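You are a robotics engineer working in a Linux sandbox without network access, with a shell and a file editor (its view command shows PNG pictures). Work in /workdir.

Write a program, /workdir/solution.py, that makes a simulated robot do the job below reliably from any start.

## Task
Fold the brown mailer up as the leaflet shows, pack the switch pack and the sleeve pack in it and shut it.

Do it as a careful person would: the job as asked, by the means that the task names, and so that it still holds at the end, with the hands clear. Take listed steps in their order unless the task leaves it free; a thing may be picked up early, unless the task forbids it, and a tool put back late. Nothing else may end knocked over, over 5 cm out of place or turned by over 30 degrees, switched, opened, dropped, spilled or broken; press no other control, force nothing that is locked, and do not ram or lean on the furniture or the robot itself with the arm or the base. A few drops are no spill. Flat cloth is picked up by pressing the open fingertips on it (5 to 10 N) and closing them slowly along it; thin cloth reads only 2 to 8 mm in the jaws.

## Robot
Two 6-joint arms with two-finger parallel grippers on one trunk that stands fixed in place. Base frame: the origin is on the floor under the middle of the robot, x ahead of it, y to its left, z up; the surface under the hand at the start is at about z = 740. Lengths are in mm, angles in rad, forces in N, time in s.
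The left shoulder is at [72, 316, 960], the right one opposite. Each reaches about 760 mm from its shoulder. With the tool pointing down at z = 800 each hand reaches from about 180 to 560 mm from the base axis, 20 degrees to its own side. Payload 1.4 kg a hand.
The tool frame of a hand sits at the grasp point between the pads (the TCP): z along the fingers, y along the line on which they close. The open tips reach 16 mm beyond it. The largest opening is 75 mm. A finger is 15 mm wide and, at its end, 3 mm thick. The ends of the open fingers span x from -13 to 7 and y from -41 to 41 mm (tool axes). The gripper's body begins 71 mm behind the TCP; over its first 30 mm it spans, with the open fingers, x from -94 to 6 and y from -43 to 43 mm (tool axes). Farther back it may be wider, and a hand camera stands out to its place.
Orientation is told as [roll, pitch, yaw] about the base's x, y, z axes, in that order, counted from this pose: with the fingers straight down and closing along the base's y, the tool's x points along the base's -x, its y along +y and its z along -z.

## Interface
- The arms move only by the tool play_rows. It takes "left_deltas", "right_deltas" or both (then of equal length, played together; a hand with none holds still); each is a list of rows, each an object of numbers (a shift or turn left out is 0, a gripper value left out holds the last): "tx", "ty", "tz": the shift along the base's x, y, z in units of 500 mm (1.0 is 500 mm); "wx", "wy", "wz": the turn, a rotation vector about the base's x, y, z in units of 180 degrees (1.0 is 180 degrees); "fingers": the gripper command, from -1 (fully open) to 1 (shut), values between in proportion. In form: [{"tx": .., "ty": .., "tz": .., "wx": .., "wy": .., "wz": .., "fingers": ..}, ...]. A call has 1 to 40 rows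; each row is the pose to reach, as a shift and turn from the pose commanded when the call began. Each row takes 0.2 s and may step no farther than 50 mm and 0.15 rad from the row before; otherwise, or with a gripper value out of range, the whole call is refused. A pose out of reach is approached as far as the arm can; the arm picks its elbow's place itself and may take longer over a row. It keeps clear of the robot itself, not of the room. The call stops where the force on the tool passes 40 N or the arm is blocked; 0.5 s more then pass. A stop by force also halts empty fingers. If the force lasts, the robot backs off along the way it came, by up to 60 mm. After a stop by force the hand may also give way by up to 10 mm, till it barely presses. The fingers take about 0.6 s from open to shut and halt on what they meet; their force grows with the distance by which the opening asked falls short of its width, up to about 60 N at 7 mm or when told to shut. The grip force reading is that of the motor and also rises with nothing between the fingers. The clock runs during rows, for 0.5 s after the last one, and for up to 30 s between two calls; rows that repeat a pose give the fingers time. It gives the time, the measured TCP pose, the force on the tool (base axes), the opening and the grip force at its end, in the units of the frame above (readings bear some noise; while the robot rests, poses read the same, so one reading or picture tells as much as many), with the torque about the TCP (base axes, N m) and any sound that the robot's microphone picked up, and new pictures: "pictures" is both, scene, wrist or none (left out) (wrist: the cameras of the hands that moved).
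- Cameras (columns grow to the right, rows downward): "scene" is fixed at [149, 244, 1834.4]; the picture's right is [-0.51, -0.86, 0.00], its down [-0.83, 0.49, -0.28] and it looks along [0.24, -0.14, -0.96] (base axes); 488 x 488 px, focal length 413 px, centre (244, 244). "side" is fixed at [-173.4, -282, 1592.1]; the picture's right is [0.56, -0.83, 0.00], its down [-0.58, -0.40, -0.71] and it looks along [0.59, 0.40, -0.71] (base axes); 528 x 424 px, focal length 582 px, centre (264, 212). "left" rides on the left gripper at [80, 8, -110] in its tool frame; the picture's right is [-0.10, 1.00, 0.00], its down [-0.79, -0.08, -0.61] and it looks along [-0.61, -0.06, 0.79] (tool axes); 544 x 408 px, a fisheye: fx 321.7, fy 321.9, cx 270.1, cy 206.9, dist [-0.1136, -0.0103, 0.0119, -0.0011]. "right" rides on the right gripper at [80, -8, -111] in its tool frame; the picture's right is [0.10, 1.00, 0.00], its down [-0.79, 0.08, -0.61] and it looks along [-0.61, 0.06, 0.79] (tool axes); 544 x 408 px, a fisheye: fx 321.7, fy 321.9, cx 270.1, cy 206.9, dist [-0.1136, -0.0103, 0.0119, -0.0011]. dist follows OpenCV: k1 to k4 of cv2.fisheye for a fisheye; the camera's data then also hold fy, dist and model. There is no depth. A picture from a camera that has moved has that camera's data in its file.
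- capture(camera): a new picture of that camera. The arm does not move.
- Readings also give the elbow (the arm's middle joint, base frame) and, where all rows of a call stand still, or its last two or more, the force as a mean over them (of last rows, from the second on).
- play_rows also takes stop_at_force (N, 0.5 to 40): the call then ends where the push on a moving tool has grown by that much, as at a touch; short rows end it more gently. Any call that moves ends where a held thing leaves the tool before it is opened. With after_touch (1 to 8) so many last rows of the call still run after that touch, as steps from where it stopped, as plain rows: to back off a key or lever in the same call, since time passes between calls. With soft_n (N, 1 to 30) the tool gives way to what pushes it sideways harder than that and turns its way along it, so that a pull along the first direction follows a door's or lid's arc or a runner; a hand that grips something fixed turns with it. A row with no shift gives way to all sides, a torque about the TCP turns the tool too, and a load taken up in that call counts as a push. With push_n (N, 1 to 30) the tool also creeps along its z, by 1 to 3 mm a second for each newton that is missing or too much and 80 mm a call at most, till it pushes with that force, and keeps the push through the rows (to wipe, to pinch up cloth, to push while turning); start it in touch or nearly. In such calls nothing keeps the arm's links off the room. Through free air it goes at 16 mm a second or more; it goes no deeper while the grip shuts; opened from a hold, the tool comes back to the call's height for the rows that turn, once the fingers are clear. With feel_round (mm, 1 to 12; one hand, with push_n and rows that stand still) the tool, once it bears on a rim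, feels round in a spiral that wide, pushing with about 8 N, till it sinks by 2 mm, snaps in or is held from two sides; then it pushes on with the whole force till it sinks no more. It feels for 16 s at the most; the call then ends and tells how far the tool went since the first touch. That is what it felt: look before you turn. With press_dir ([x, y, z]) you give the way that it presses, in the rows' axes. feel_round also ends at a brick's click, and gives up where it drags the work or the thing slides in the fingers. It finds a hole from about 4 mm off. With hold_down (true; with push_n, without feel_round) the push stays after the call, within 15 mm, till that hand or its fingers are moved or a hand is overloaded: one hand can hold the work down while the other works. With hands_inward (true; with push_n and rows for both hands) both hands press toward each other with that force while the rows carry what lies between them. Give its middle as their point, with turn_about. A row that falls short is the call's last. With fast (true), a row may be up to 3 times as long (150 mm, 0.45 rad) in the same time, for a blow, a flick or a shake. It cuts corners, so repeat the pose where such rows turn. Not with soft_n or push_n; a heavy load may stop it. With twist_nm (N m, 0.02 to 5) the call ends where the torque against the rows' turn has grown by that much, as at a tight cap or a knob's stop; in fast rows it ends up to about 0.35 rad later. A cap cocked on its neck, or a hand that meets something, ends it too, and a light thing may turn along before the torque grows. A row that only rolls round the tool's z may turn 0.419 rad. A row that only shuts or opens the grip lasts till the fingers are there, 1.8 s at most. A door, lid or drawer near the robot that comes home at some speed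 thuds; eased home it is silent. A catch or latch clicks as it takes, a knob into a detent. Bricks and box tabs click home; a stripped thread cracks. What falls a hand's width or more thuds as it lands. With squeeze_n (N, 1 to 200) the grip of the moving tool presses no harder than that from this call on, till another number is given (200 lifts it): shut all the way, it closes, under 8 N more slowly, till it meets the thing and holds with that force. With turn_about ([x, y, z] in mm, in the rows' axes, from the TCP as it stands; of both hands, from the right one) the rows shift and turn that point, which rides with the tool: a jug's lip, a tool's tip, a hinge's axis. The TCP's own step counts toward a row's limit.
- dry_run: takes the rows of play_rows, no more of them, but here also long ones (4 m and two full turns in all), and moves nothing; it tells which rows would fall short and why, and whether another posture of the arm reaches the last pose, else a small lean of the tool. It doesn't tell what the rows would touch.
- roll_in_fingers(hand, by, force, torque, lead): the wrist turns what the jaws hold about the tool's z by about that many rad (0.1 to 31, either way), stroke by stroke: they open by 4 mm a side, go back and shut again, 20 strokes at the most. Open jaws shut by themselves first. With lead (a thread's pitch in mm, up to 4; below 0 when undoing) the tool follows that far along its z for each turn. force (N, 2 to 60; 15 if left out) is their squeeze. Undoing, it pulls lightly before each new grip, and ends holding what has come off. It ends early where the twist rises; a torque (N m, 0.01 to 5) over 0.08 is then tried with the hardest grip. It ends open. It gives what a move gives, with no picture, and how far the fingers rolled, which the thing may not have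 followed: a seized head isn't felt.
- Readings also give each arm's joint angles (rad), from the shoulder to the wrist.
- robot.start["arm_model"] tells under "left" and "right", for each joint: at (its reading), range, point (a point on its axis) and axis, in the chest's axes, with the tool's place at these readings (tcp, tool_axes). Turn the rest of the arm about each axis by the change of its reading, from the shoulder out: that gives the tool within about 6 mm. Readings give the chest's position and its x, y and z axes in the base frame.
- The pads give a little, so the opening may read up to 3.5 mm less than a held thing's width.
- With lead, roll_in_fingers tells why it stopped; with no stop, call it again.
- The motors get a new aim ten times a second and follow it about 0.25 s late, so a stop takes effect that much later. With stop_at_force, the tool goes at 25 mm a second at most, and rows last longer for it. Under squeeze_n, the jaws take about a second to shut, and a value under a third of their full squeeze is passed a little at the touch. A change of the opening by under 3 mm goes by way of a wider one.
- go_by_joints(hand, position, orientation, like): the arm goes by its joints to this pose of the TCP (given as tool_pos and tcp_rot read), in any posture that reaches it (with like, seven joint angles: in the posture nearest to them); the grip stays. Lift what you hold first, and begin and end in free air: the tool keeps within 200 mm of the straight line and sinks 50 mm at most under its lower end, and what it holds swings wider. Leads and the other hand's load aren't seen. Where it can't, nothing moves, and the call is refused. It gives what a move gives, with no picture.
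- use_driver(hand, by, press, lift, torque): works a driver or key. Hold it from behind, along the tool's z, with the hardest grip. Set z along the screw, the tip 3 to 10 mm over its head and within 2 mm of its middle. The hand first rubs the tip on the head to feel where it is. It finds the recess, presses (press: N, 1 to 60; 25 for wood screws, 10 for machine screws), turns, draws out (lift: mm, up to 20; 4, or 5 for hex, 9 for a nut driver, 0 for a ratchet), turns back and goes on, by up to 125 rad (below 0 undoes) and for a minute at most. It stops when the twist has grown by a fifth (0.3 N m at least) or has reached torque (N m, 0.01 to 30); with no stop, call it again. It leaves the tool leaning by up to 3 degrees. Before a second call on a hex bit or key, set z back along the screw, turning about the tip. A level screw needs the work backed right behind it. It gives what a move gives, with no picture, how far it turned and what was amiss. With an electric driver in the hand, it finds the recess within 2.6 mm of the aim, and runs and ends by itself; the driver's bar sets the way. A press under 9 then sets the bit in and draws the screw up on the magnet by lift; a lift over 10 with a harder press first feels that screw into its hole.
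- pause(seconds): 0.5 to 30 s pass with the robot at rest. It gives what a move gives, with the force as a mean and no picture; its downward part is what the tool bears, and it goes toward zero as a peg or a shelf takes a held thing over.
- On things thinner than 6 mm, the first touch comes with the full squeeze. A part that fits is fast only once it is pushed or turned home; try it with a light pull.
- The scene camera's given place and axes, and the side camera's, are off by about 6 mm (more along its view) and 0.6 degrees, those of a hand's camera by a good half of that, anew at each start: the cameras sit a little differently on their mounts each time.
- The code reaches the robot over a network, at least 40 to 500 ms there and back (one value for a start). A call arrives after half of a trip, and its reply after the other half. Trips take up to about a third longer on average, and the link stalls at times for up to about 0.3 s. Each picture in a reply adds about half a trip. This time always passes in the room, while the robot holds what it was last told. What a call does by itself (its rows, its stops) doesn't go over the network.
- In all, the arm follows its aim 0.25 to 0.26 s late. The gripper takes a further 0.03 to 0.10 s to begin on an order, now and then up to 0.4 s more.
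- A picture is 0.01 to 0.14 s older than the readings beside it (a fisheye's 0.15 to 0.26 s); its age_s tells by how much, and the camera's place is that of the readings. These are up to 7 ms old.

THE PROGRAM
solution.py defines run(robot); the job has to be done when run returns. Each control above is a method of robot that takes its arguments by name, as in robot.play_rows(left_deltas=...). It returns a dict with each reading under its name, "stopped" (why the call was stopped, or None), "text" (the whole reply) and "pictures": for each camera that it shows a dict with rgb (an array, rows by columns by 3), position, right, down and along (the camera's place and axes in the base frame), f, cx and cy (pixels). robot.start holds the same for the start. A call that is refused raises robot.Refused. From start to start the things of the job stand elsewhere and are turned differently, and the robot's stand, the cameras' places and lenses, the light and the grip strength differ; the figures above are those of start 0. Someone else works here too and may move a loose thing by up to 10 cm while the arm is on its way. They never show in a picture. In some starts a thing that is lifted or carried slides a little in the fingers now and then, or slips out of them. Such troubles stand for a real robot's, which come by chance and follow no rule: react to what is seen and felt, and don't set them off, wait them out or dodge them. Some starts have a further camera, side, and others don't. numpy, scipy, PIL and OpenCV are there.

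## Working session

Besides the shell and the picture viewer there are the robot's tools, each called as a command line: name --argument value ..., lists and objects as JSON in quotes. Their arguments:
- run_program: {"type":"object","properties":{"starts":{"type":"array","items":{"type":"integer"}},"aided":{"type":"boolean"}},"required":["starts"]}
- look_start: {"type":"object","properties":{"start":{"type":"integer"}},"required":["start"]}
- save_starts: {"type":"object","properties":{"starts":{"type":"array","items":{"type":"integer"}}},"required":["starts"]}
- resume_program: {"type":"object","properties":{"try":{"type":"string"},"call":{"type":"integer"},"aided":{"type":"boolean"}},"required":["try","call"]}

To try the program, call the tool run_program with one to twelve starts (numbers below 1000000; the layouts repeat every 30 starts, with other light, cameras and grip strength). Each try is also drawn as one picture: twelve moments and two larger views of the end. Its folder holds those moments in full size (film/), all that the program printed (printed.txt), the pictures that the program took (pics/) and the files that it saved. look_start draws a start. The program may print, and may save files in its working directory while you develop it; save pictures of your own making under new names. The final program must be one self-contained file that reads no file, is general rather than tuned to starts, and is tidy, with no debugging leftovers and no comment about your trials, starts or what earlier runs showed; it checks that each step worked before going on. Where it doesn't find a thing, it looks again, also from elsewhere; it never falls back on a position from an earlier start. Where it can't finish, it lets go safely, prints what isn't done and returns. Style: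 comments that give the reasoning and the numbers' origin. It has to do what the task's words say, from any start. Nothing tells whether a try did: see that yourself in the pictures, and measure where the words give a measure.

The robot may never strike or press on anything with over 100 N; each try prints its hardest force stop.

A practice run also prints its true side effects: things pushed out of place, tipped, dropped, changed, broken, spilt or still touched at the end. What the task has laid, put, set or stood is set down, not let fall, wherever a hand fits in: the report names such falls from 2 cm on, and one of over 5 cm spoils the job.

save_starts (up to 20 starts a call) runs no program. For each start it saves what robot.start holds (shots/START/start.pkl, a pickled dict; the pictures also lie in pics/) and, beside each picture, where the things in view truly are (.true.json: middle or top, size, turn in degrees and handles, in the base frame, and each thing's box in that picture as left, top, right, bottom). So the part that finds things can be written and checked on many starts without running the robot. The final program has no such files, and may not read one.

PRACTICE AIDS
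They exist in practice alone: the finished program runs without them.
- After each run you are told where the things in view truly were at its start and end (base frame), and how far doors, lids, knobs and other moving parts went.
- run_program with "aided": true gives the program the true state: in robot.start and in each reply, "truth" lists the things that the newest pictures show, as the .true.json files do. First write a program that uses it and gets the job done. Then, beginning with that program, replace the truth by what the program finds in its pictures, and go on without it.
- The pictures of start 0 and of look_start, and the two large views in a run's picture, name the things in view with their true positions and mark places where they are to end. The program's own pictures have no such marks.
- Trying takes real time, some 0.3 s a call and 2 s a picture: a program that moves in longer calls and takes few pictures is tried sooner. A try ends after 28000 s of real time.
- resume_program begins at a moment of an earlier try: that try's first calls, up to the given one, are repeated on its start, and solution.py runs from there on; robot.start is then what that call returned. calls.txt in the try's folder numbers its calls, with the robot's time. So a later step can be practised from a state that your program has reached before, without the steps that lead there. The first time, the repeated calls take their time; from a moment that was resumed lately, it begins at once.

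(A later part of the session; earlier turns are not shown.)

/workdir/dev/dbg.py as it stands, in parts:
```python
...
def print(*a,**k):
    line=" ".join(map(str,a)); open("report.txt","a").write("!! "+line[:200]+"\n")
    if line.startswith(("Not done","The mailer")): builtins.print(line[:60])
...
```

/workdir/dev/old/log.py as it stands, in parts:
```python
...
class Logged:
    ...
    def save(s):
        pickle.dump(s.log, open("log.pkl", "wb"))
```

View /workdir/dev/a.png

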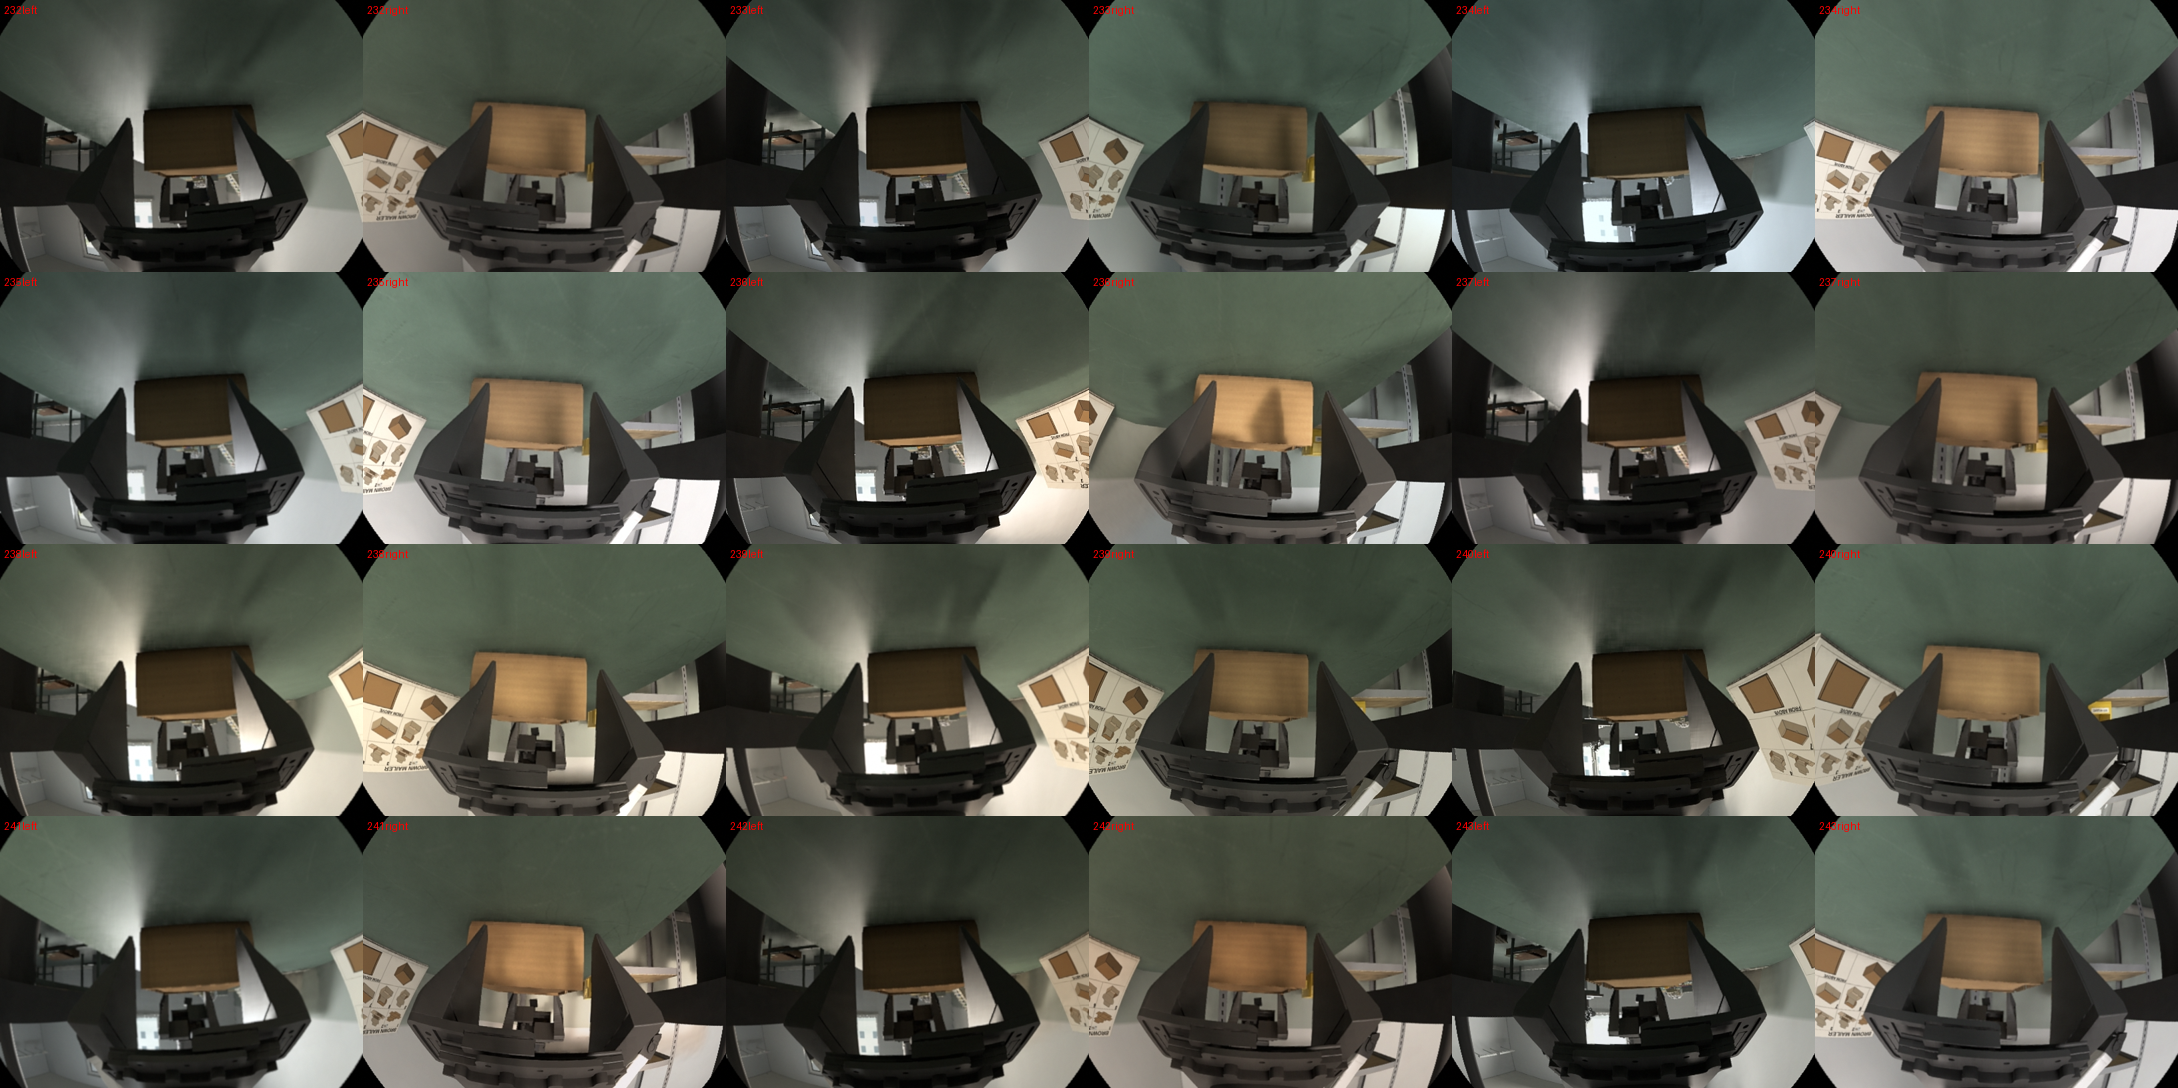

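View /workdir/runs/130_start239/film.png

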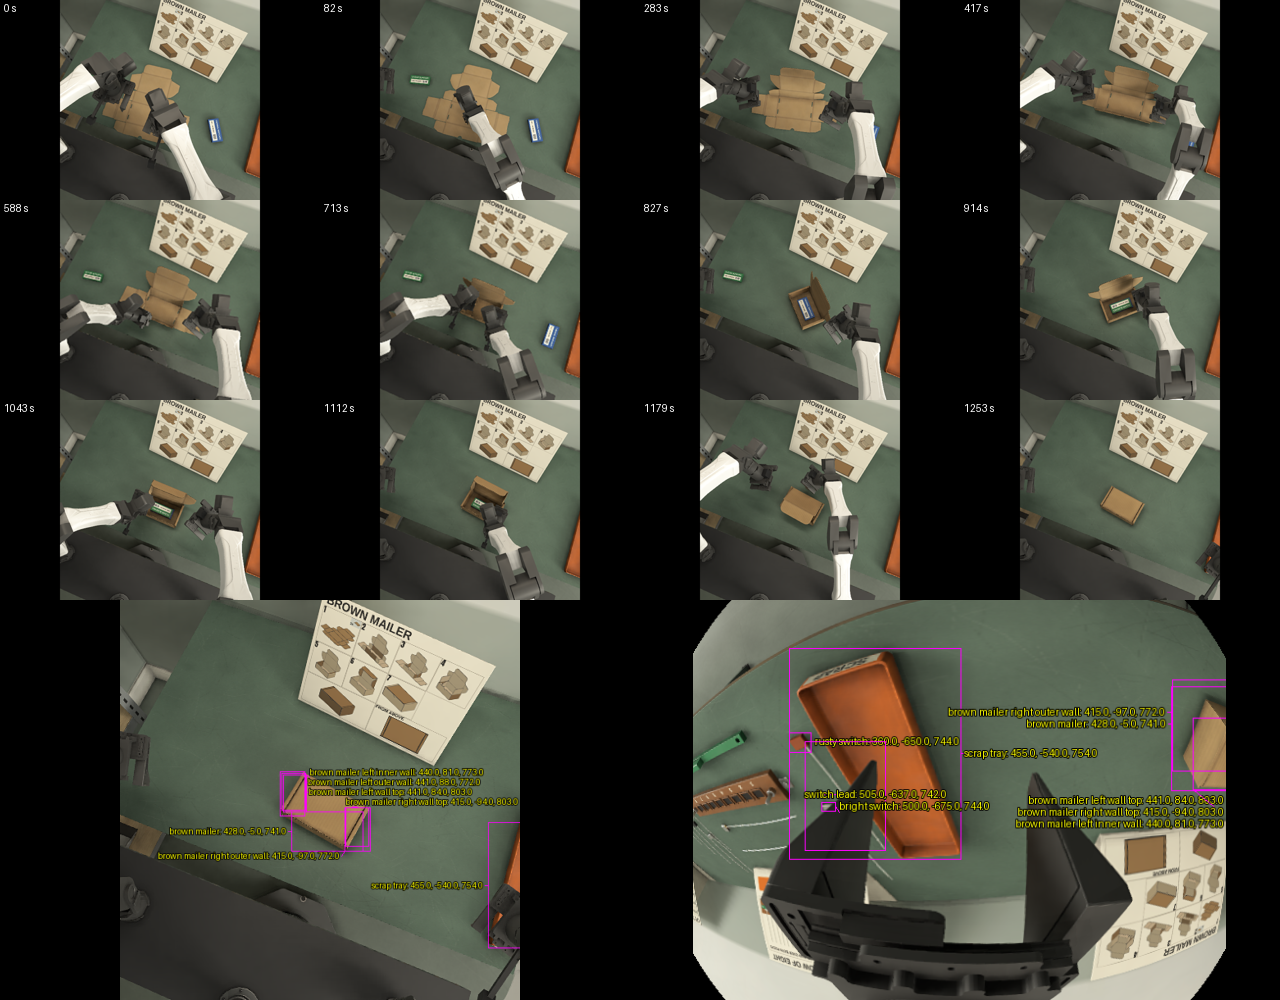

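run_program --starts '[244,245,246,247,248,249]'

```text
start 244: the program ran to its end; ended at 1349 s after 505 calls; force stops 0; side effects: none; picture: runs/131_start244/film.png
truly, at the start (base frame, mm): brown mailer middle [432.0, 13.0, 742.0], turned -140.0 degrees; switch pack middle [452.0, -385.0, 749.0], turned -118.0 degrees; brown mailer inside top [434.0, 10.0, 743.0], turned -140.0 degrees; sleeve pack middle [316.0, 304.0, 748.0], turned 176.0 degrees; brown mailer right inner wall middle [285.0, -109.0, 742.0], turned to -0.0 degrees (shut 90.0, open 0.0); brown mailer right wall top middle [310.0, -88.0, 742.0], turned to -0.0 degrees (shut 90.0, open 0.0); brown mailer right outer wall middle [336.0, -66.0, 742.0], turned to -0.0 degrees (shut 90.0, open 0.0); brown mailer right back ear middle [398.0, -127.0, 742.0], turned to -0.0 degrees (shut 90.0, open 0.0); brown mailer right front ear middle [289.0, 5.0, 742.0], turned to -0.0 degrees (shut 90.0, open 0.0); brown mailer front wall middle [376.0, 79.0, 742.0], turned to -0.0 degrees (shut 90.0, open 0.0); brown mailer right lid wing middle [462.0, -187.0, 742.0], turned to -0.0 degrees (shut 90.0, open 0.0); brown mailer back wall middle [487.0, -54.0, 742.0], turned to -0.0 degrees (shut 90.0, open 0.0); brown mailer left front ear middle [465.0, 152.0, 742.0], turned to -0.0 degrees (shut 90.0, open 0.0); brown mailer lid middle [542.0, -120.0, 742.0], turned to 0.0 degrees (shut 90.0, open 0.0); brown mailer left outer wall middle [527.0, 92.0, 742.0], turned to -0.0 degrees (shut 90.0, open 0.0); brown mailer left wall top middle [553.0, 113.0, 742.0], turned to -0.0 degrees (shut 90.0, open 0.0)
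truly, at the end (base frame, mm): brown mailer middle [407.0, -18.0, 741.0], turned -93.0 degrees; switch pack middle [406.0, -16.0, 752.0], turned -94.0 degrees; brown mailer inside top [411.0, -18.0, 743.0], turned -93.0 degrees; sleeve pack middle [405.0, -18.0, 769.0], turned 87.0 degrees; scrap tray middle [455.0, -640.0, 754.0], turned -90.0 degrees; brown mailer right wall top middle [402.0, -108.0, 803.0], turned to 85.0 degrees (shut 90.0, open 0.0); brown mailer right front ear middle [370.0, -106.0, 771.0], turned to 89.5 degrees (shut 90.0, open 0.0); brown mailer right outer wall middle [402.0, -111.0, 772.0], turned to 89.6 degrees (shut 90.0, open 0.0); brown mailer right inner wall middle [402.0, -104.0, 773.0], turned to 94.3 degrees (shut 90.0, open 0.0); brown mailer right lid wing middle [403.0, -99.0, 778.0], turned to 91.5 degrees (shut 90.0, open 0.0); brown mailer right back ear middle [433.0, -110.0, 770.0], turned to 89.5 degrees (shut 90.0, open 0.0); brown mailer left wall top middle [412.0, 72.0, 803.0], turned to 90.2 degrees (shut 90.0, open 0.0); brown mailer left front ear middle [380.0, 74.0, 771.0], turned to 89.5 degrees (shut 90.0, open 0.0); brown mailer left outer wall middle [412.0, 75.0, 772.0], turned to 89.5 degrees (shut 90.0, open 0.0); brown mailer left inner wall middle [412.0, 68.0, 772.0], turned to 89.1 degrees (shut 90.0, open 0.0); rusty switch middle [360.0, -750.0, 744.0], turned -85.0 degrees
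truly, parts that move: brown mailer right inner wall turns from 90 (shut) to 0 (open) degrees: -0 at the start, -0 to 109.6 on the way, 94.3 at the end; brown mailer right wall top turns from 90 (shut) to 0 (open) degrees: -0 at the start, -1 to 97.9 on the way, 85 at the end; brown mailer right outer wall turns from 90 (shut) to 0 (open) degrees: -0 at the start, -8.6 to 90.4 on the way, 89.6 at the end; brown mailer right back ear turns from 90 (shut) to 0 (open) degrees: -0 at the start, -23.3 to 146.3 on the way, 89.5 at the end; brown mailer right front ear turns from 90 (shut) to 0 (open) degrees: -0 at the start, -29.2 to 155.3 on the way, 89.5 at the end; brown mailer front wall turns from 90 (shut) to 0 (open) degrees: -0 at the start, -0.1 to 148.1 on the way, 89.1 at the end; brown mailer right lid wing turns from 90 (shut) to 0 (open) degrees: -0 at the start, -0 to 154.2 on the way, 91.5 at the end; brown mailer back wall turns from 90 (shut) to 0 (open) degrees: -0 at the start, -0.1 to 146.1 on the way, 91.1 at the end
The mailer is folded, packed and shut.

start 245: the program ran to its end; ended at 1281 s after 549 calls; force stops 0; side effects: none; picture: runs/131_start245/film.png
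truly, at the start (base frame, mm): brown mailer middle [339.0, 155.0, 742.0], turned 155.0 degrees; switch pack middle [345.0, -269.0, 749.0], turned 38.0 degrees; brown mailer inside top [338.0, 152.0, 743.0], turned 155.0 degrees; sleeve pack middle [466.0, 333.0, 748.0], turned -130.0 degrees; brown mailer front wall middle [376.0, 234.0, 742.0], turned to -0.0 degrees (shut 90.0, open 0.0); brown mailer right front ear middle [271.0, 281.0, 742.0], turned to 0.0 degrees (shut 90.0, open 0.0); brown mailer right outer wall middle [227.0, 207.0, 742.0], turned to -0.0 degrees (shut 90.0, open 0.0); brown mailer lid middle [267.0, -1.0, 742.0], turned to -0.0 degrees (shut 90.0, open 0.0); brown mailer right wall top middle [196.0, 221.0, 742.0], turned to -0.0 degrees (shut 90.0, open 0.0); brown mailer tuck flap middle [233.0, -76.0, 742.0], turned to 0.0 degrees (shut 90.0, open 0.0); brown mailer back wall middle [303.0, 76.0, 742.0], turned to -0.1 degrees (shut 90.0, open 0.0); brown mailer left lid wing middle [362.0, -45.0, 742.0], turned to -0.0 degrees (shut 90.0, open 0.0); brown mailer left front ear middle [480.0, 185.0, 742.0], turned to -0.0 degrees (shut 90.0, open 0.0); brown mailer right inner wall middle [166.0, 235.0, 742.0], turned to -0.0 degrees (shut 90.0, open 0.0); brown mailer right back ear middle [199.0, 126.0, 742.0], turned to -0.0 degrees (shut 90.0, open 0.0); brown mailer right lid wing middle [172.0, 42.0, 742.0], turned to -0.0 degrees (shut 90.0, open 0.0)
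truly, at the end (base frame, mm): brown mailer middle [438.0, -2.0, 741.0], turned -98.0 degrees; switch pack middle [439.0, 1.0, 752.0], turned 82.0 degrees; brown mailer inside top [441.0, -2.0, 743.0], turned -98.0 degrees; sleeve pack middle [435.0, -3.0, 769.0], turned 81.0 degrees; scrap tray middle [405.0, -590.0, 754.0], turned -90.0 degrees; rusty switch middle [310.0, -700.0, 744.0], turned -85.0 degrees; brown mailer left front ear middle [418.0, 92.0, 771.0], turned to 89.5 degrees (shut 90.0, open 0.0); brown mailer left wall top middle [450.0, 88.0, 803.0], turned to 86.7 degrees (shut 90.0, open 0.0); switch lead middle [455.0, -687.0, 742.0]; brown mailer right wall top middle [425.0, -91.0, 803.0], turned to 84.0 degrees (shut 90.0, open 0.0); brown mailer left outer wall middle [451.0, 91.0, 772.0], turned to 89.6 degrees (shut 90.0, open 0.0); brown mailer right front ear middle [393.0, -86.0, 771.0], turned to 89.5 degrees (shut 90.0, open 0.0); brown mailer right outer wall middle [425.0, -94.0, 772.0], turned to 89.6 degrees (shut 90.0, open 0.0); brown mailer left inner wall middle [450.0, 84.0, 773.0], turned to 92.6 degrees (shut 90.0, open 0.0); brown mailer left lid wing middle [450.0, 80.0, 778.0], turned to 90.0 degrees (shut 90.0, open 0.0); brown mailer right inner wall middle [426.0, -87.0, 773.0], turned to 95.3 degrees (shut 90.0, open 0.0)
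truly, parts that move: brown mailer front wall turns from 90 (shut) to 0 (open) degrees: -0 at the start, -0 to 147.5 on the way, 89.1 at the end; brown mailer right front ear turns from 90 (shut) to 0 (open) degrees: 0 at the start, -27.8 to 153.3 on the way, 89.5 at the end; brown mailer right outer wall turns from 90 (shut) to 0 (open) degrees: -0 at the start, -7.2 to 90.2 on the way, 89.6 at the end; brown mailer lid turns from 90 (shut) to 0 (open) degrees: -0 at the start, -18.1 to 91.3 on the way, 91.3 at the end; brown mailer right wall top turns from 90 (shut) to 0 (open) degrees: -0 at the start, -0.9 to 98.1 on the way, 84 at the end; brown mailer tuck flap turns from 90 (shut) to 0 (open) degrees: 0 at the start, -4.3 to 117.3 on the way, 88.3 at the end; brown mailer back wall turns from 90 (shut) to 0 (open) degrees: -0.1 at the start, -0.2 to 146.9 on the way, 91.1 at the end; brown mailer left lid wing turns from 90 (shut) to 0 (open) degrees: -0 at the start, -38.7 to 151.2 on the way, 90 at the end
The mailer is folded, packed and shut.

start 246: the program ran to its end; ended at 1351 s after 508 calls; force stops 0; side effects: none; picture: runs/131_start246/film.png
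truly, at the start (base frame, mm): brown mailer middle [483.0, 35.0, 742.0], turned -38.0 degrees; switch pack middle [423.0, -254.0, 749.0], turned 81.0 degrees; brown mailer inside top [486.0, 38.0, 743.0], turned -38.0 degrees; sleeve pack middle [446.0, 407.0, 748.0], turned -13.0 degrees; brown mailer left inner wall middle [333.0, 153.0, 742.0], turned to -0.0 degrees (shut 90.0, open 0.0); brown mailer left wall top middle [359.0, 132.0, 742.0], turned to -0.0 degrees (shut 90.0, open 0.0); brown mailer front wall middle [430.0, -34.0, 742.0], turned to -0.0 degrees (shut 90.0, open 0.0); brown mailer left outer wall middle [386.0, 111.0, 742.0], turned to -0.0 degrees (shut 90.0, open 0.0); brown mailer left front ear middle [340.0, 38.0, 742.0], turned to -0.0 degrees (shut 90.0, open 0.0); brown mailer left back ear middle [446.0, 173.0, 742.0], turned to -0.0 degrees (shut 90.0, open 0.0); brown mailer right front ear middle [521.0, -104.0, 742.0], turned to -0.0 degrees (shut 90.0, open 0.0); brown mailer left lid wing middle [508.0, 235.0, 742.0], turned to -0.0 degrees (shut 90.0, open 0.0); brown mailer back wall middle [537.0, 103.0, 742.0], turned to -0.0 degrees (shut 90.0, open 0.0); brown mailer right outer wall middle [581.0, -42.0, 742.0], turned to -0.0 degrees (shut 90.0, open 0.0); brown mailer right wall top middle [607.0, -63.0, 742.0], turned to -0.0 degrees (shut 90.0, open 0.0); brown mailer lid middle [590.0, 170.0, 742.0], turned to 0.0 degrees (shut 90.0, open 0.0)
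truly, at the end (base frame, mm): brown mailer middle [419.0, 3.0, 741.0], turned -93.0 degrees; switch pack middle [417.0, 3.0, 752.0], turned -92.0 degrees; brown mailer inside top [423.0, 3.0, 743.0], turned -93.0 degrees; sleeve pack middle [418.0, -1.0, 769.0], turned -93.0 degrees; scrap tray middle [455.0, -590.0, 754.0], turned -90.0 degrees; rusty switch middle [360.0, -700.0, 744.0], turned -85.0 degrees; brown mailer left wall top middle [424.0, 93.0, 803.0], turned to 84.0 degrees (shut 90.0, open 0.0); brown mailer right wall top middle [415.0, -87.0, 803.0], turned to 85.5 degrees (shut 90.0, open 0.0); brown mailer left front ear middle [392.0, 94.0, 771.0], turned to 89.5 degrees (shut 90.0, open 0.0); brown mailer right front ear middle [384.0, -86.0, 771.0], turned to 89.5 degrees (shut 90.0, open 0.0); brown mailer left outer wall middle [424.0, 96.0, 772.0], turned to 89.6 degrees (shut 90.0, open 0.0); brown mailer right outer wall middle [415.0, -91.0, 772.0], turned to 89.6 degrees (shut 90.0, open 0.0); brown mailer left inner wall middle [423.0, 89.0, 773.0], turned to 95.3 degrees (shut 90.0, open 0.0); brown mailer right inner wall middle [416.0, -83.0, 773.0], turned to 93.8 degrees (shut 90.0, open 0.0); brown mailer left lid wing middle [424.0, 84.0, 778.0], turned to 92.1 degrees (shut 90.0, open 0.0); brown mailer right lid wing middle [417.0, -78.0, 778.0], turned to 92.1 degrees (shut 90.0, open 0.0)
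truly, parts that move: brown mailer left inner wall turns from 90 (shut) to 0 (open) degrees: -0 at the start, -0 to 111.3 on the way, 95.3 at the end; brown mailer left wall top turns from 90 (shut) to 0 (open) degrees: -0 at the start, -0.8 to 98.4 on the way, 84 at the end; brown mailer front wall turns from 90 (shut) to 0 (open) degrees: -0 at the start, -0 to 147.9 on the way, 89.1 at the end; brown mailer left outer wall turns from 90 (shut) to 0 (open) degrees: -0 at the start, -0.1 to 90.4 on the way, 89.6 at the end; brown mailer left front ear turns from 90 (shut) to 0 (open) degrees: -0 at the start, -24.6 to 155.3 on the way, 89.5 at the end; brown mailer left back ear turns from 90 (shut) to 0 (open) degrees: -0 at the start, -21.8 to 151.2 on the way, 89.5 at the end; brown mailer right front ear turns from 90 (shut) to 0 (open) degrees: -0 at the start, -27.9 to 156.9 on the way, 89.5 at the end; brown mailer left lid wing turns from 90 (shut) to 0 (open) degrees: -0 at the start, -32.9 to 154.4 on the way, 92.1 at the end
The mailer is folded, packed and shut.

start 247: the program ran to its end; ended at 1159 s after 458 calls; force stops 0; side effects: none; picture: runs/131_start247/film.png
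truly, at the start (base frame, mm): brown mailer middle [353.0, -45.0, 742.0], turned -119.0 degrees; switch pack middle [373.0, -377.0, 749.0], turned -31.0 degrees; brown mailer inside top [357.0, -47.0, 743.0], turned -119.0 degrees; sleeve pack middle [332.0, 332.0, 748.0], turned -18.0 degrees; brown mailer right back ear middle [373.0, -187.0, 742.0], turned to -0.0 degrees (shut 90.0, open 0.0); brown mailer right outer wall middle [294.0, -154.0, 742.0], turned to -0.0 degrees (shut 90.0, open 0.0); brown mailer right wall top middle [278.0, -184.0, 742.0], turned to -0.0 degrees (shut 90.0, open 0.0); brown mailer right inner wall middle [262.0, -213.0, 742.0], turned to -0.0 degrees (shut 90.0, open 0.0); brown mailer right lid wing middle [455.0, -220.0, 742.0], turned to -0.0 degrees (shut 90.0, open 0.0); brown mailer front wall middle [277.0, -4.0, 742.0], turned to -0.0 degrees (shut 90.0, open 0.0); brown mailer back wall middle [430.0, -87.0, 742.0], turned to -0.0 degrees (shut 90.0, open 0.0); brown mailer left front ear middle [333.0, 97.0, 742.0], turned to -0.0 degrees (shut 90.0, open 0.0); brown mailer right front ear middle [223.0, -105.0, 742.0], turned to -0.0 degrees (shut 90.0, open 0.0); brown mailer lid middle [505.0, -128.0, 742.0], turned to 0.0 degrees (shut 90.0, open 0.0); brown mailer left outer wall middle [413.0, 64.0, 742.0], turned to -0.0 degrees (shut 90.0, open 0.0); brown mailer left wall top middle [429.0, 93.0, 742.0], turned to -0.0 degrees (shut 90.0, open 0.0)
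truly, at the end (base frame, mm): brown mailer middle [409.0, -3.0, 741.0], turned -92.0 degrees; brown mailer inside top [413.0, -3.0, 743.0], turned -92.0 degrees; sleeve pack middle [406.0, -3.0, 769.0], turned -91.0 degrees; scrap tray middle [405.0, -540.0, 754.0], turned -90.0 degrees; rusty switch middle [310.0, -650.0, 744.0], turned -85.0 degrees; switch lead middle [455.0, -637.0, 742.0]; brown mailer right wall top middle [407.0, -93.0, 803.0], turned to 87.2 degrees (shut 90.0, open 0.0); bright switch middle [450.0, -675.0, 744.0], turned -96.0 degrees; brown mailer left wall top middle [412.0, 87.0, 803.0], turned to 89.7 degrees (shut 90.0, open 0.0); brown mailer right outer wall middle [407.0, -97.0, 772.0], turned to 89.5 degrees (shut 90.0, open 0.0); brown mailer left front ear middle [380.0, 88.0, 771.0], turned to 89.5 degrees (shut 90.0, open 0.0); brown mailer right inner wall middle [407.0, -90.0, 773.0], turned to 92.1 degrees (shut 90.0, open 0.0); brown mailer left outer wall middle [412.0, 90.0, 772.0], turned to 89.5 degrees (shut 90.0, open 0.0); brown mailer right lid wing middle [408.0, -84.0, 778.0], turned to 92.4 degrees (shut 90.0, open 0.0); brown mailer left inner wall middle [412.0, 83.0, 773.0], turned to 89.7 degrees (shut 90.0, open 0.0); brown mailer left lid wing middle [413.0, 78.0, 778.0], turned to 91.9 degrees (shut 90.0, open 0.0)
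truly, parts that move: brown mailer right back ear turns from 90 (shut) to 0 (open) degrees: -0 at the start, -24 to 148.5 on the way, 89.5 at the end; brown mailer right outer wall turns from 90 (shut) to 0 (open) degrees: -0 at the start, -8 to 90.3 on the way, 89.5 at the end; brown mailer right wall top turns from 90 (shut) to 0 (open) degrees: -0 at the start, -1.1 to 98.3 on the way, 87.2 at the end; brown mailer right inner wall turns from 90 (shut) to 0 (open) degrees: -0 at the start, -0 to 111.1 on the way, 92.1 at the end; brown mailer right lid wing turns from 90 (shut) to 0 (open) degrees: -0 at the start, -0 to 155.7 on the way, 92.4 at the end; brown mailer front wall turns from 90 (shut) to 0 (open) degrees: -0 at the start, -0.1 to 147.9 on the way, 89.1 at the end; brown mailer back wall turns from 90 (shut) to 0 (open) degrees: -0 at the start, -0.1 to 146.3 on the way, 91 at the end; brown mailer left front ear turns from 90 (shut) to 0 (open) degrees: -0 at the start, -24.4 to 156.5 on the way, 89.5 at the end
The mailer is folded, packed and shut.

start 248: the program ran to its end; ended at 1195 s after 476 calls; force stops 0; side effects: none; picture: runs/131_start248/film.png
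truly, at the start (base frame, mm): brown mailer middle [454.0, -96.0, 742.0], turned -45.0 degrees; switch pack middle [377.0, -462.0, 749.0], turned 162.0 degrees; brown mailer inside top [457.0, -93.0, 743.0], turned -45.0 degrees; sleeve pack middle [627.0, 268.0, 748.0], turned 15.0 degrees; brown mailer left front ear middle [312.0, -75.0, 742.0], turned to -0.0 degrees (shut 90.0, open 0.0); brown mailer front wall middle [392.0, -157.0, 742.0], turned to -0.0 degrees (shut 90.0, open 0.0); brown mailer left outer wall middle [366.0, -8.0, 742.0], turned to -0.0 degrees (shut 90.0, open 0.0); brown mailer left wall top middle [342.0, 16.0, 742.0], turned to -0.0 degrees (shut 90.0, open 0.0); brown mailer right front ear middle [474.0, -238.0, 742.0], turned to -0.0 degrees (shut 90.0, open 0.0); brown mailer left inner wall middle [319.0, 39.0, 742.0], turned to -0.0 degrees (shut 90.0, open 0.0); brown mailer right outer wall middle [541.0, -184.0, 742.0], turned to -0.0 degrees (shut 90.0, open 0.0); brown mailer left back ear middle [433.0, 46.0, 742.0], turned to -0.0 degrees (shut 90.0, open 0.0); brown mailer back wall middle [516.0, -35.0, 742.0], turned to -0.0 degrees (shut 90.0, open 0.0); brown mailer right wall top middle [565.0, -208.0, 742.0], turned to -0.0 degrees (shut 90.0, open 0.0); brown mailer right inner wall middle [589.0, -232.0, 742.0], turned to -0.0 degrees (shut 90.0, open 0.0); brown mailer right back ear middle [596.0, -117.0, 742.0], turned to -0.0 degrees (shut 90.0, open 0.0)
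truly, at the end (base frame, mm): brown mailer middle [411.0, -2.0, 741.0], turned -91.0 degrees; switch pack middle [409.0, -1.0, 752.0], turned -92.0 degrees; brown mailer inside top [415.0, -2.0, 743.0], turned -91.0 degrees; sleeve pack middle [409.0, -1.0, 769.0], turned -91.0 degrees; brown mailer right wall top middle [409.0, -92.0, 803.0], turned to 85.5 degrees (shut 90.0, open 0.0); brown mailer left wall top middle [413.0, 88.0, 803.0], turned to 89.6 degrees (shut 90.0, open 0.0); brown mailer right front ear middle [377.0, -91.0, 771.0], turned to 89.5 degrees (shut 90.0, open 0.0); scrap tray middle [505.0, -640.0, 754.0], turned -90.0 degrees; brown mailer left front ear middle [381.0, 89.0, 771.0], turned to 89.5 degrees (shut 90.0, open 0.0); brown mailer right outer wall middle [409.0, -95.0, 772.0], turned to 89.6 degrees (shut 90.0, open 0.0); brown mailer left outer wall middle [413.0, 92.0, 772.0], turned to 89.5 degrees (shut 90.0, open 0.0); brown mailer right inner wall middle [409.0, -88.0, 773.0], turned to 93.8 degrees (shut 90.0, open 0.0); brown mailer right lid wing middle [410.0, -84.0, 778.0], turned to 90.1 degrees (shut 90.0, open 0.0); brown mailer left inner wall middle [413.0, 85.0, 773.0], turned to 89.7 degrees (shut 90.0, open 0.0); brown mailer left lid wing middle [413.0, 79.0, 778.0], turned to 92.3 degrees (shut 90.0, open 0.0); brown mailer right back ear middle [440.0, -92.0, 770.0], turned to 89.5 degrees (shut 90.0, open 0.0)
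truly, parts that move: brown mailer left front ear turns from 90 (shut) to 0 (open) degrees: -0 at the start, -24.1 to 157.4 on the way, 89.5 at the end; brown mailer front wall turns from 90 (shut) to 0 (open) degrees: -0 at the start, -0 to 147.9 on the way, 88.9 at the end; brown mailer left outer wall turns from 90 (shut) to 0 (open) degrees: -0 at the start, -0.1 to 90.4 on the way, 89.5 at the end; brown mailer left wall top turns from 90 (shut) to 0 (open) degrees: -0 at the start, -1 to 98 on the way, 89.6 at the end; brown mailer right front ear turns from 90 (shut) to 0 (open) degrees: -0 at the start, -28.4 to 157.9 on the way, 89.5 at the end; brown mailer left inner wall turns from 90 (shut) to 0 (open) degrees: -0 at the start, -0 to 104.6 on the way, 89.7 at the end; brown mailer right outer wall turns from 90 (shut) to 0 (open) degrees: -0 at the start, -8.3 to 90.3 on the way, 89.6 at the end; brown mailer left back ear turns from 90 (shut) to 0 (open) degrees: -0 at the start, -19.8 to 152.2 on the way, 89.5 at the end
The mailer is folded, packed and shut.

start 249: the program ran to its end; ended at 1337 s after 451 calls; force stops 0; side effects: none; picture: runs/131_start249/film.png
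truly, at the start (base frame, mm): brown mailer middle [428.0, -3.0, 742.0], turned -19.0 degrees; switch pack middle [414.0, -225.0, 749.0], turned 155.0 degrees; brown mailer inside top [430.0, 0.0, 743.0], turned -19.0 degrees; sleeve pack middle [356.0, 388.0, 748.0], turned -178.0 degrees; brown mailer left lid wing middle [387.0, 194.0, 742.0], turned to -0.0 degrees (shut 90.0, open 0.0); brown mailer left back ear middle [348.0, 115.0, 742.0], turned to -0.0 degrees (shut 90.0, open 0.0); brown mailer lid middle [485.0, 159.0, 742.0], turned to 0.0 degrees (shut 90.0, open 0.0); brown mailer left front ear middle [291.0, -46.0, 742.0], turned to -0.0 degrees (shut 90.0, open 0.0); brown mailer left wall top middle [279.0, 49.0, 742.0], turned to -0.0 degrees (shut 90.0, open 0.0); brown mailer left outer wall middle [311.0, 37.0, 742.0], turned to -0.0 degrees (shut 90.0, open 0.0); brown mailer left inner wall middle [248.0, 60.0, 742.0], turned to -0.0 degrees (shut 90.0, open 0.0); brown mailer back wall middle [457.0, 79.0, 742.0], turned to -0.0 degrees (shut 90.0, open 0.0); brown mailer front wall middle [400.0, -85.0, 742.0], turned to -0.0 degrees (shut 90.0, open 0.0); brown mailer tuck flap middle [512.0, 237.0, 741.0], turned to 0.0 degrees (shut 90.0, open 0.0); brown mailer right front ear middle [508.0, -122.0, 742.0], turned to -0.0 degrees (shut 90.0, open 0.0); brown mailer right lid wing middle [584.0, 126.0, 742.0], turned to -0.0 degrees (shut 90.0, open 0.0)
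truly, at the end (base frame, mm): brown mailer middle [416.0, 2.0, 741.0], turned -90.0 degrees; switch pack middle [416.0, 3.0, 752.0], turned -91.0 degrees; brown mailer inside top [420.0, 2.0, 743.0], turned -90.0 degrees; sleeve pack middle [415.0, 3.0, 769.0], turned 90.0 degrees; scrap tray middle [455.0, -540.0, 754.0], turned -90.0 degrees; rusty switch middle [360.0, -650.0, 744.0], turned -85.0 degrees; brown mailer left wall top middle [416.0, 92.0, 803.0], turned to 89.9 degrees (shut 90.0, open 0.0); switch lead middle [505.0, -637.0, 742.0]; brown mailer right wall top middle [416.0, -88.0, 803.0], turned to 84.5 degrees (shut 90.0, open 0.0); brown mailer left front ear middle [384.0, 92.0, 771.0], turned to 89.5 degrees (shut 90.0, open 0.0); brown mailer right front ear middle [384.0, -88.0, 771.0], turned to 89.5 degrees (shut 90.0, open 0.0); brown mailer left outer wall middle [416.0, 96.0, 772.0], turned to 89.5 degrees (shut 90.0, open 0.0); brown mailer right outer wall middle [416.0, -91.0, 772.0], turned to 89.6 degrees (shut 90.0, open 0.0); brown mailer left inner wall middle [416.0, 88.0, 773.0], turned to 89.5 degrees (shut 90.0, open 0.0); brown mailer right inner wall middle [416.0, -84.0, 773.0], turned to 94.8 degrees (shut 90.0, open 0.0); brown mailer left lid wing middle [416.0, 83.0, 778.0], turned to 92.1 degrees (shut 90.0, open 0.0)
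truly, parts that move: brown mailer left lid wing turns from 90 (shut) to 0 (open) degrees: -0 at the start, -33.2 to 153.9 on the way, 92.1 at the end; brown mailer left back ear turns from 90 (shut) to 0 (open) degrees: -0 at the start, -20.3 to 150.9 on the way, 89.5 at the end; brown mailer lid turns from 90 (shut) to 0 (open) degrees: 0 at the start, -21.9 to 91.4 on the way, 91.4 at the end; brown mailer left front ear turns from 90 (shut) to 0 (open) degrees: -0 at the start, -24.3 to 153.2 on the way, 89.5 at the end; brown mailer left wall top turns from 90 (shut) to 0 (open) degrees: -0 at the start, -0.9 to 99.1 on the way, 89.9 at the end; brown mailer left outer wall turns from 90 (shut) to 0 (open) degrees: -0 at the start, -0.5 to 90.3 on the way, 89.5 at the end; brown mailer left inner wall turns from 90 (shut) to 0 (open) degrees: -0 at the start, -0 to 109.6 on the way, 89.5 at the end; brown mailer back wall turns from 90 (shut) to 0 (open) degrees: -0 at the start, -0.1 to 146.4 on the way, 91 at the end
The mailer is folded, packed and shut.
```

```bash
cd /workdir && python3 -c "
import glob
from PIL import Image, ImageDraw
runs=sorted(glob.glob('runs/131_*'))
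W=360
im=Image.new('RGB',(W*6,360+270*2))
for i,r in enumerate(runs):
    f=sorted(glob.glob(r+'/film/*.png'))
    if i==0: print([x.split('/')[-1] for x in f])
    p=Image.open(r+'/film.png').convert('RGB').crop((120,600,520,1000)).resize((360,360))
    ImageDraw.Draw(p).text((4,4),r[-3:],fill=(255,0,0))
    im.paste(p,(i*W,0))
    for j,c in enumerate(['left','right']):
        f=sorted(glob.glob(r+'/pics/*_%s.png'%c))[-1]
        im.paste(Image.open(f).convert('RGB').resize((W,270)),(i*W,360+270*j))
im.save('dev/a.png')
"; cmp solution.py dev/final_e.py && echo same; for r in runs/129_* runs/130_* runs/131_*; do echo "$r: $(tr '\n' '|' < $r/printed.txt | cut -c1-200)"; done; grep -n -i -E "force|stop" runs/129_start228/calls.txt runs/130_start235/calls.txt | cut -c1-200 | head -20
```

```text
['00_0s.png', '01_129s.png', '02_314s.png', '03_513s.png', '04_665s.png', '05_818s.png', '06_918s.png', '07_995s.png', '08_1127s.png', '09_1197s.png', '10_1260s.png', '11_1349s.png']
same
runs/129_start220: The mailer is folded, packed and shut.|
runs/129_start221: pack the switch pack: stopped in row 2 (right hand): the held thing left the tool; the commanded pose is now the measured one|The mailer is folded, packed and shut.|
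runs/129_start222: The mailer is folded, packed and shut.|
runs/129_start223: The mailer is folded, packed and shut.|
runs/129_start224: The mailer is folded, packed and shut.|
runs/129_start225: The mailer is folded, packed and shut.|
runs/129_start226: The mailer is folded, packed and shut.|
runs/129_start227: The mailer is folded, packed and shut.|
runs/129_start228: The mailer is folded, packed and shut.|
runs/129_start229: The mailer is folded, packed and shut.|
runs/129_start230: The mailer is folded, packed and shut.|
runs/129_start231: The mailer is folded, packed and shut.|
runs/130_start232: The mailer is folded, packed and shut.|
runs/130_start233: The mailer is folded, packed and shut.|
runs/130_start234: The mailer is folded, packed and shut.|
runs/130_start235: The mailer is folded, packed and shut.|
runs/130_start236: The mailer is folded, packed and shut.|
runs/130_start237: The mailer is folded, packed and shut.|
runs/130_start238: The mailer is folded, packed and shut.|
runs/130_start239: The mailer is folded, packed and shut.|
runs/130_start240: The mailer is folded, packed and shut.|
runs/130_start241: The mailer is folded, packed and shut.|
runs/130_start242: The mailer is folded, packed and shut.|
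runs/130_start243: The mailer is folded, packed and shut.|
runs/131_start244: The mailer is folded, packed and shut.|
runs/131_start245: The mailer is folded, packed and shut.|
runs/131_start246: The mailer is folded, packed and shut.|
runs/131_start247: The mailer is folded, packed and shut.|
runs/131_start248: The mailer is folded, packed and shut.|
runs/131_start249: The mailer is folded, packed and shut.|
```

View /workdir/dev/a.png

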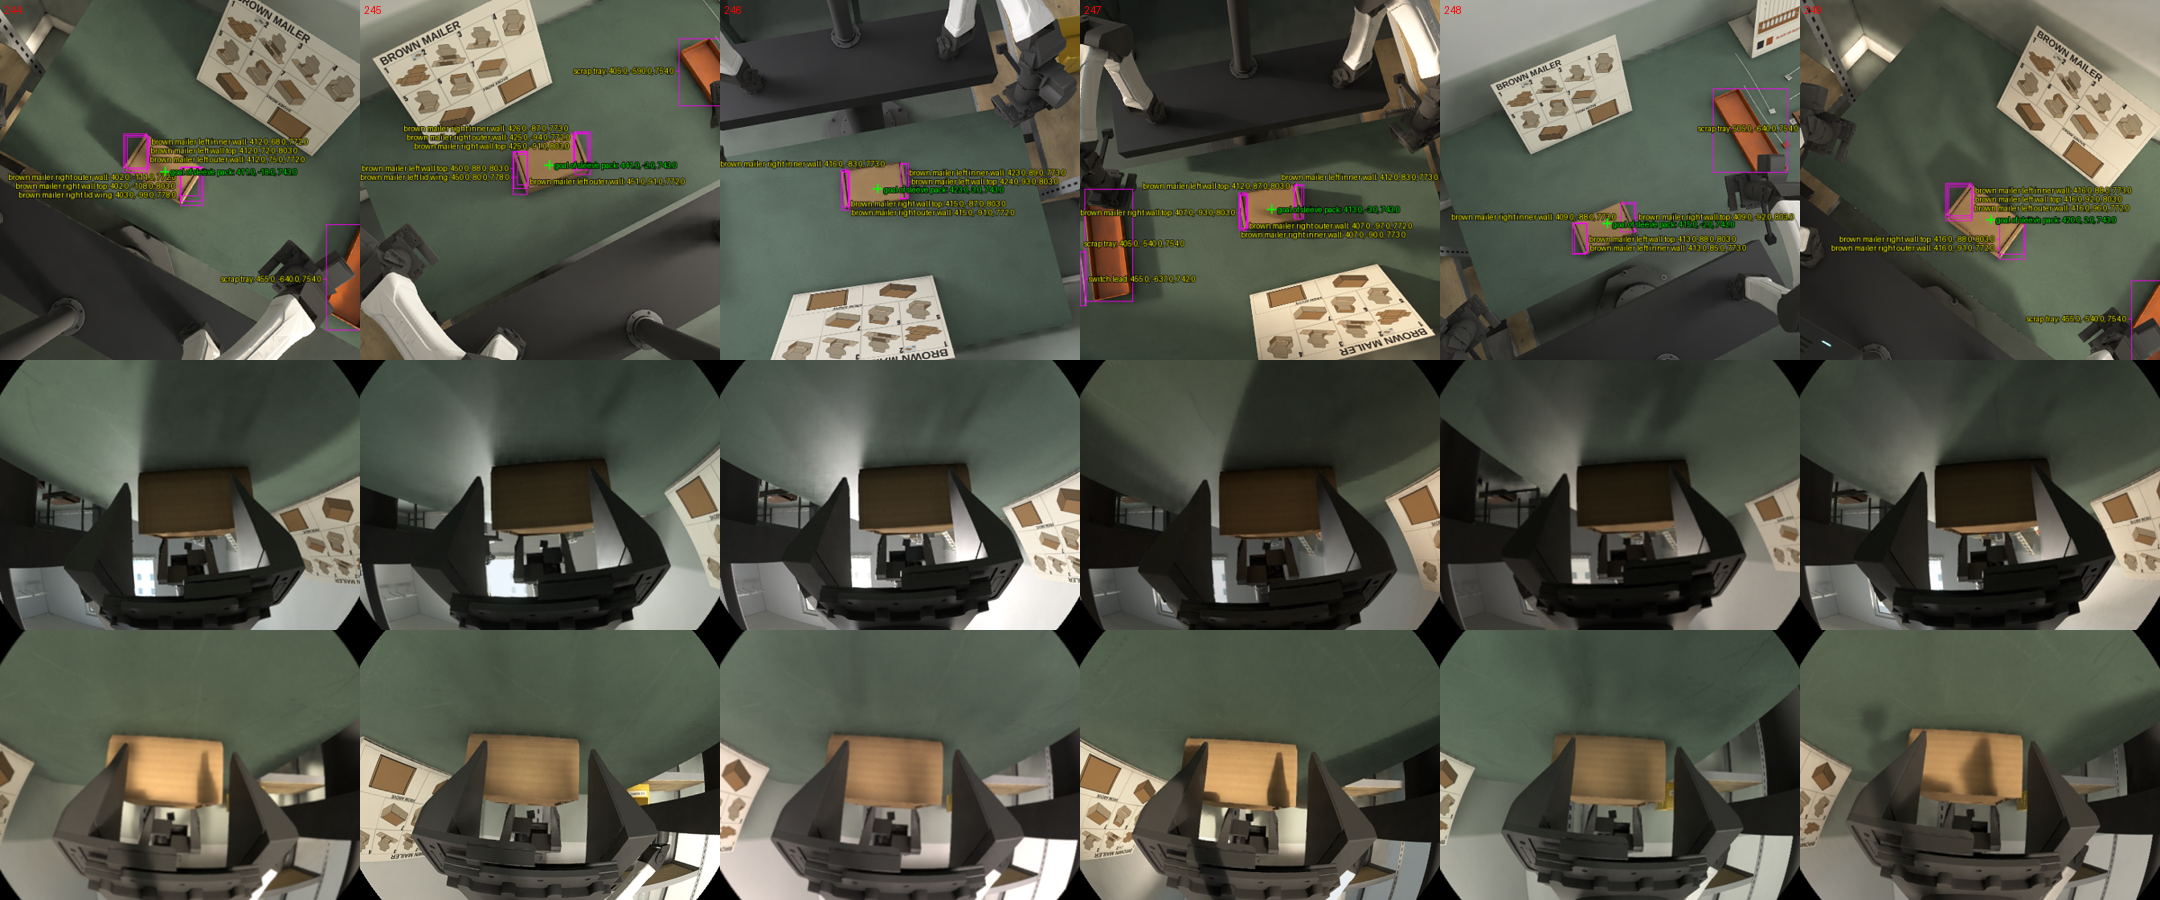

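View /workdir/runs/131_start247/film.png

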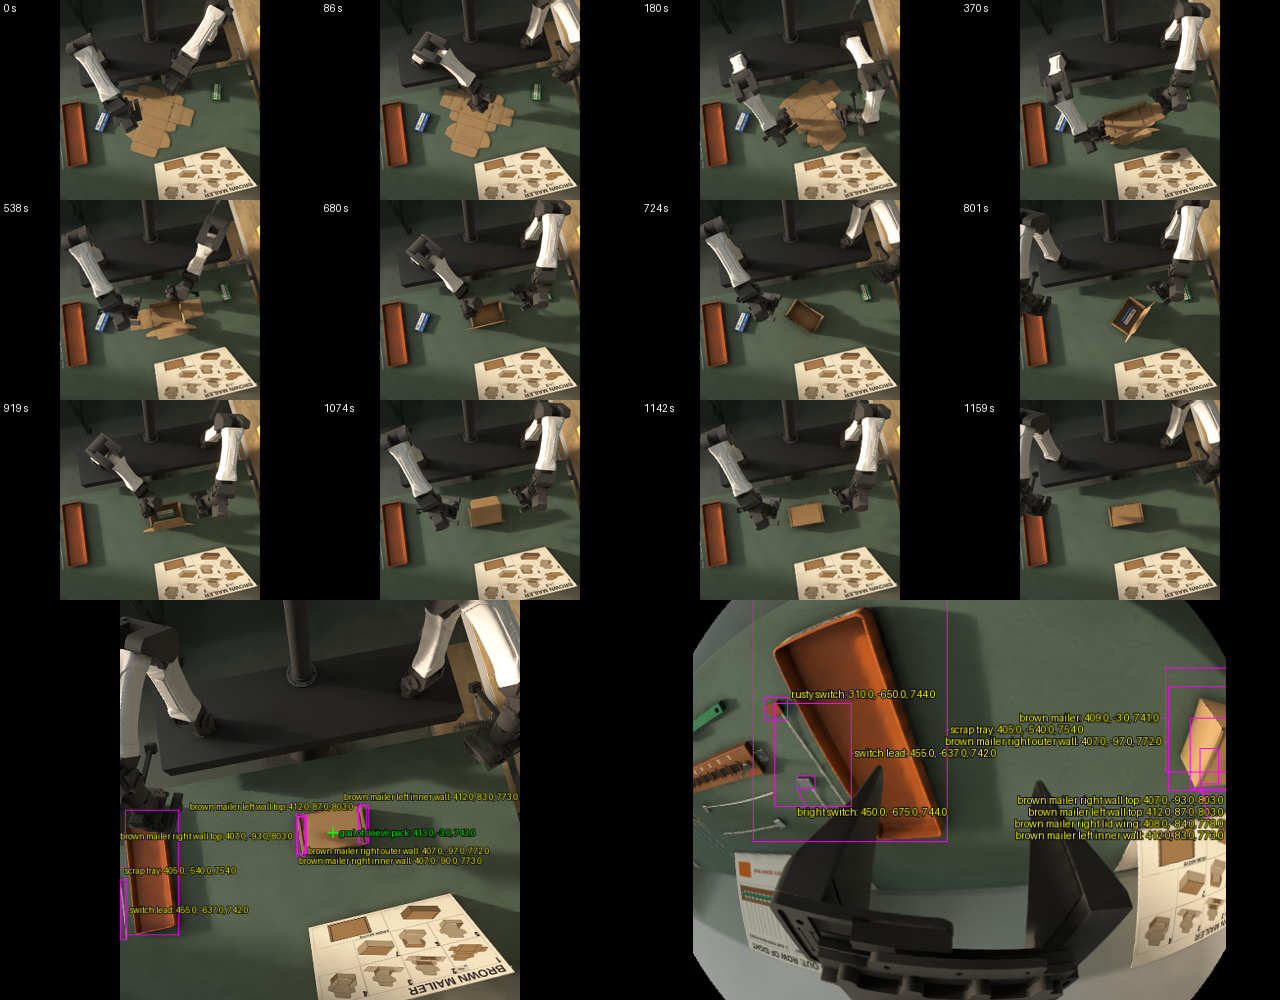

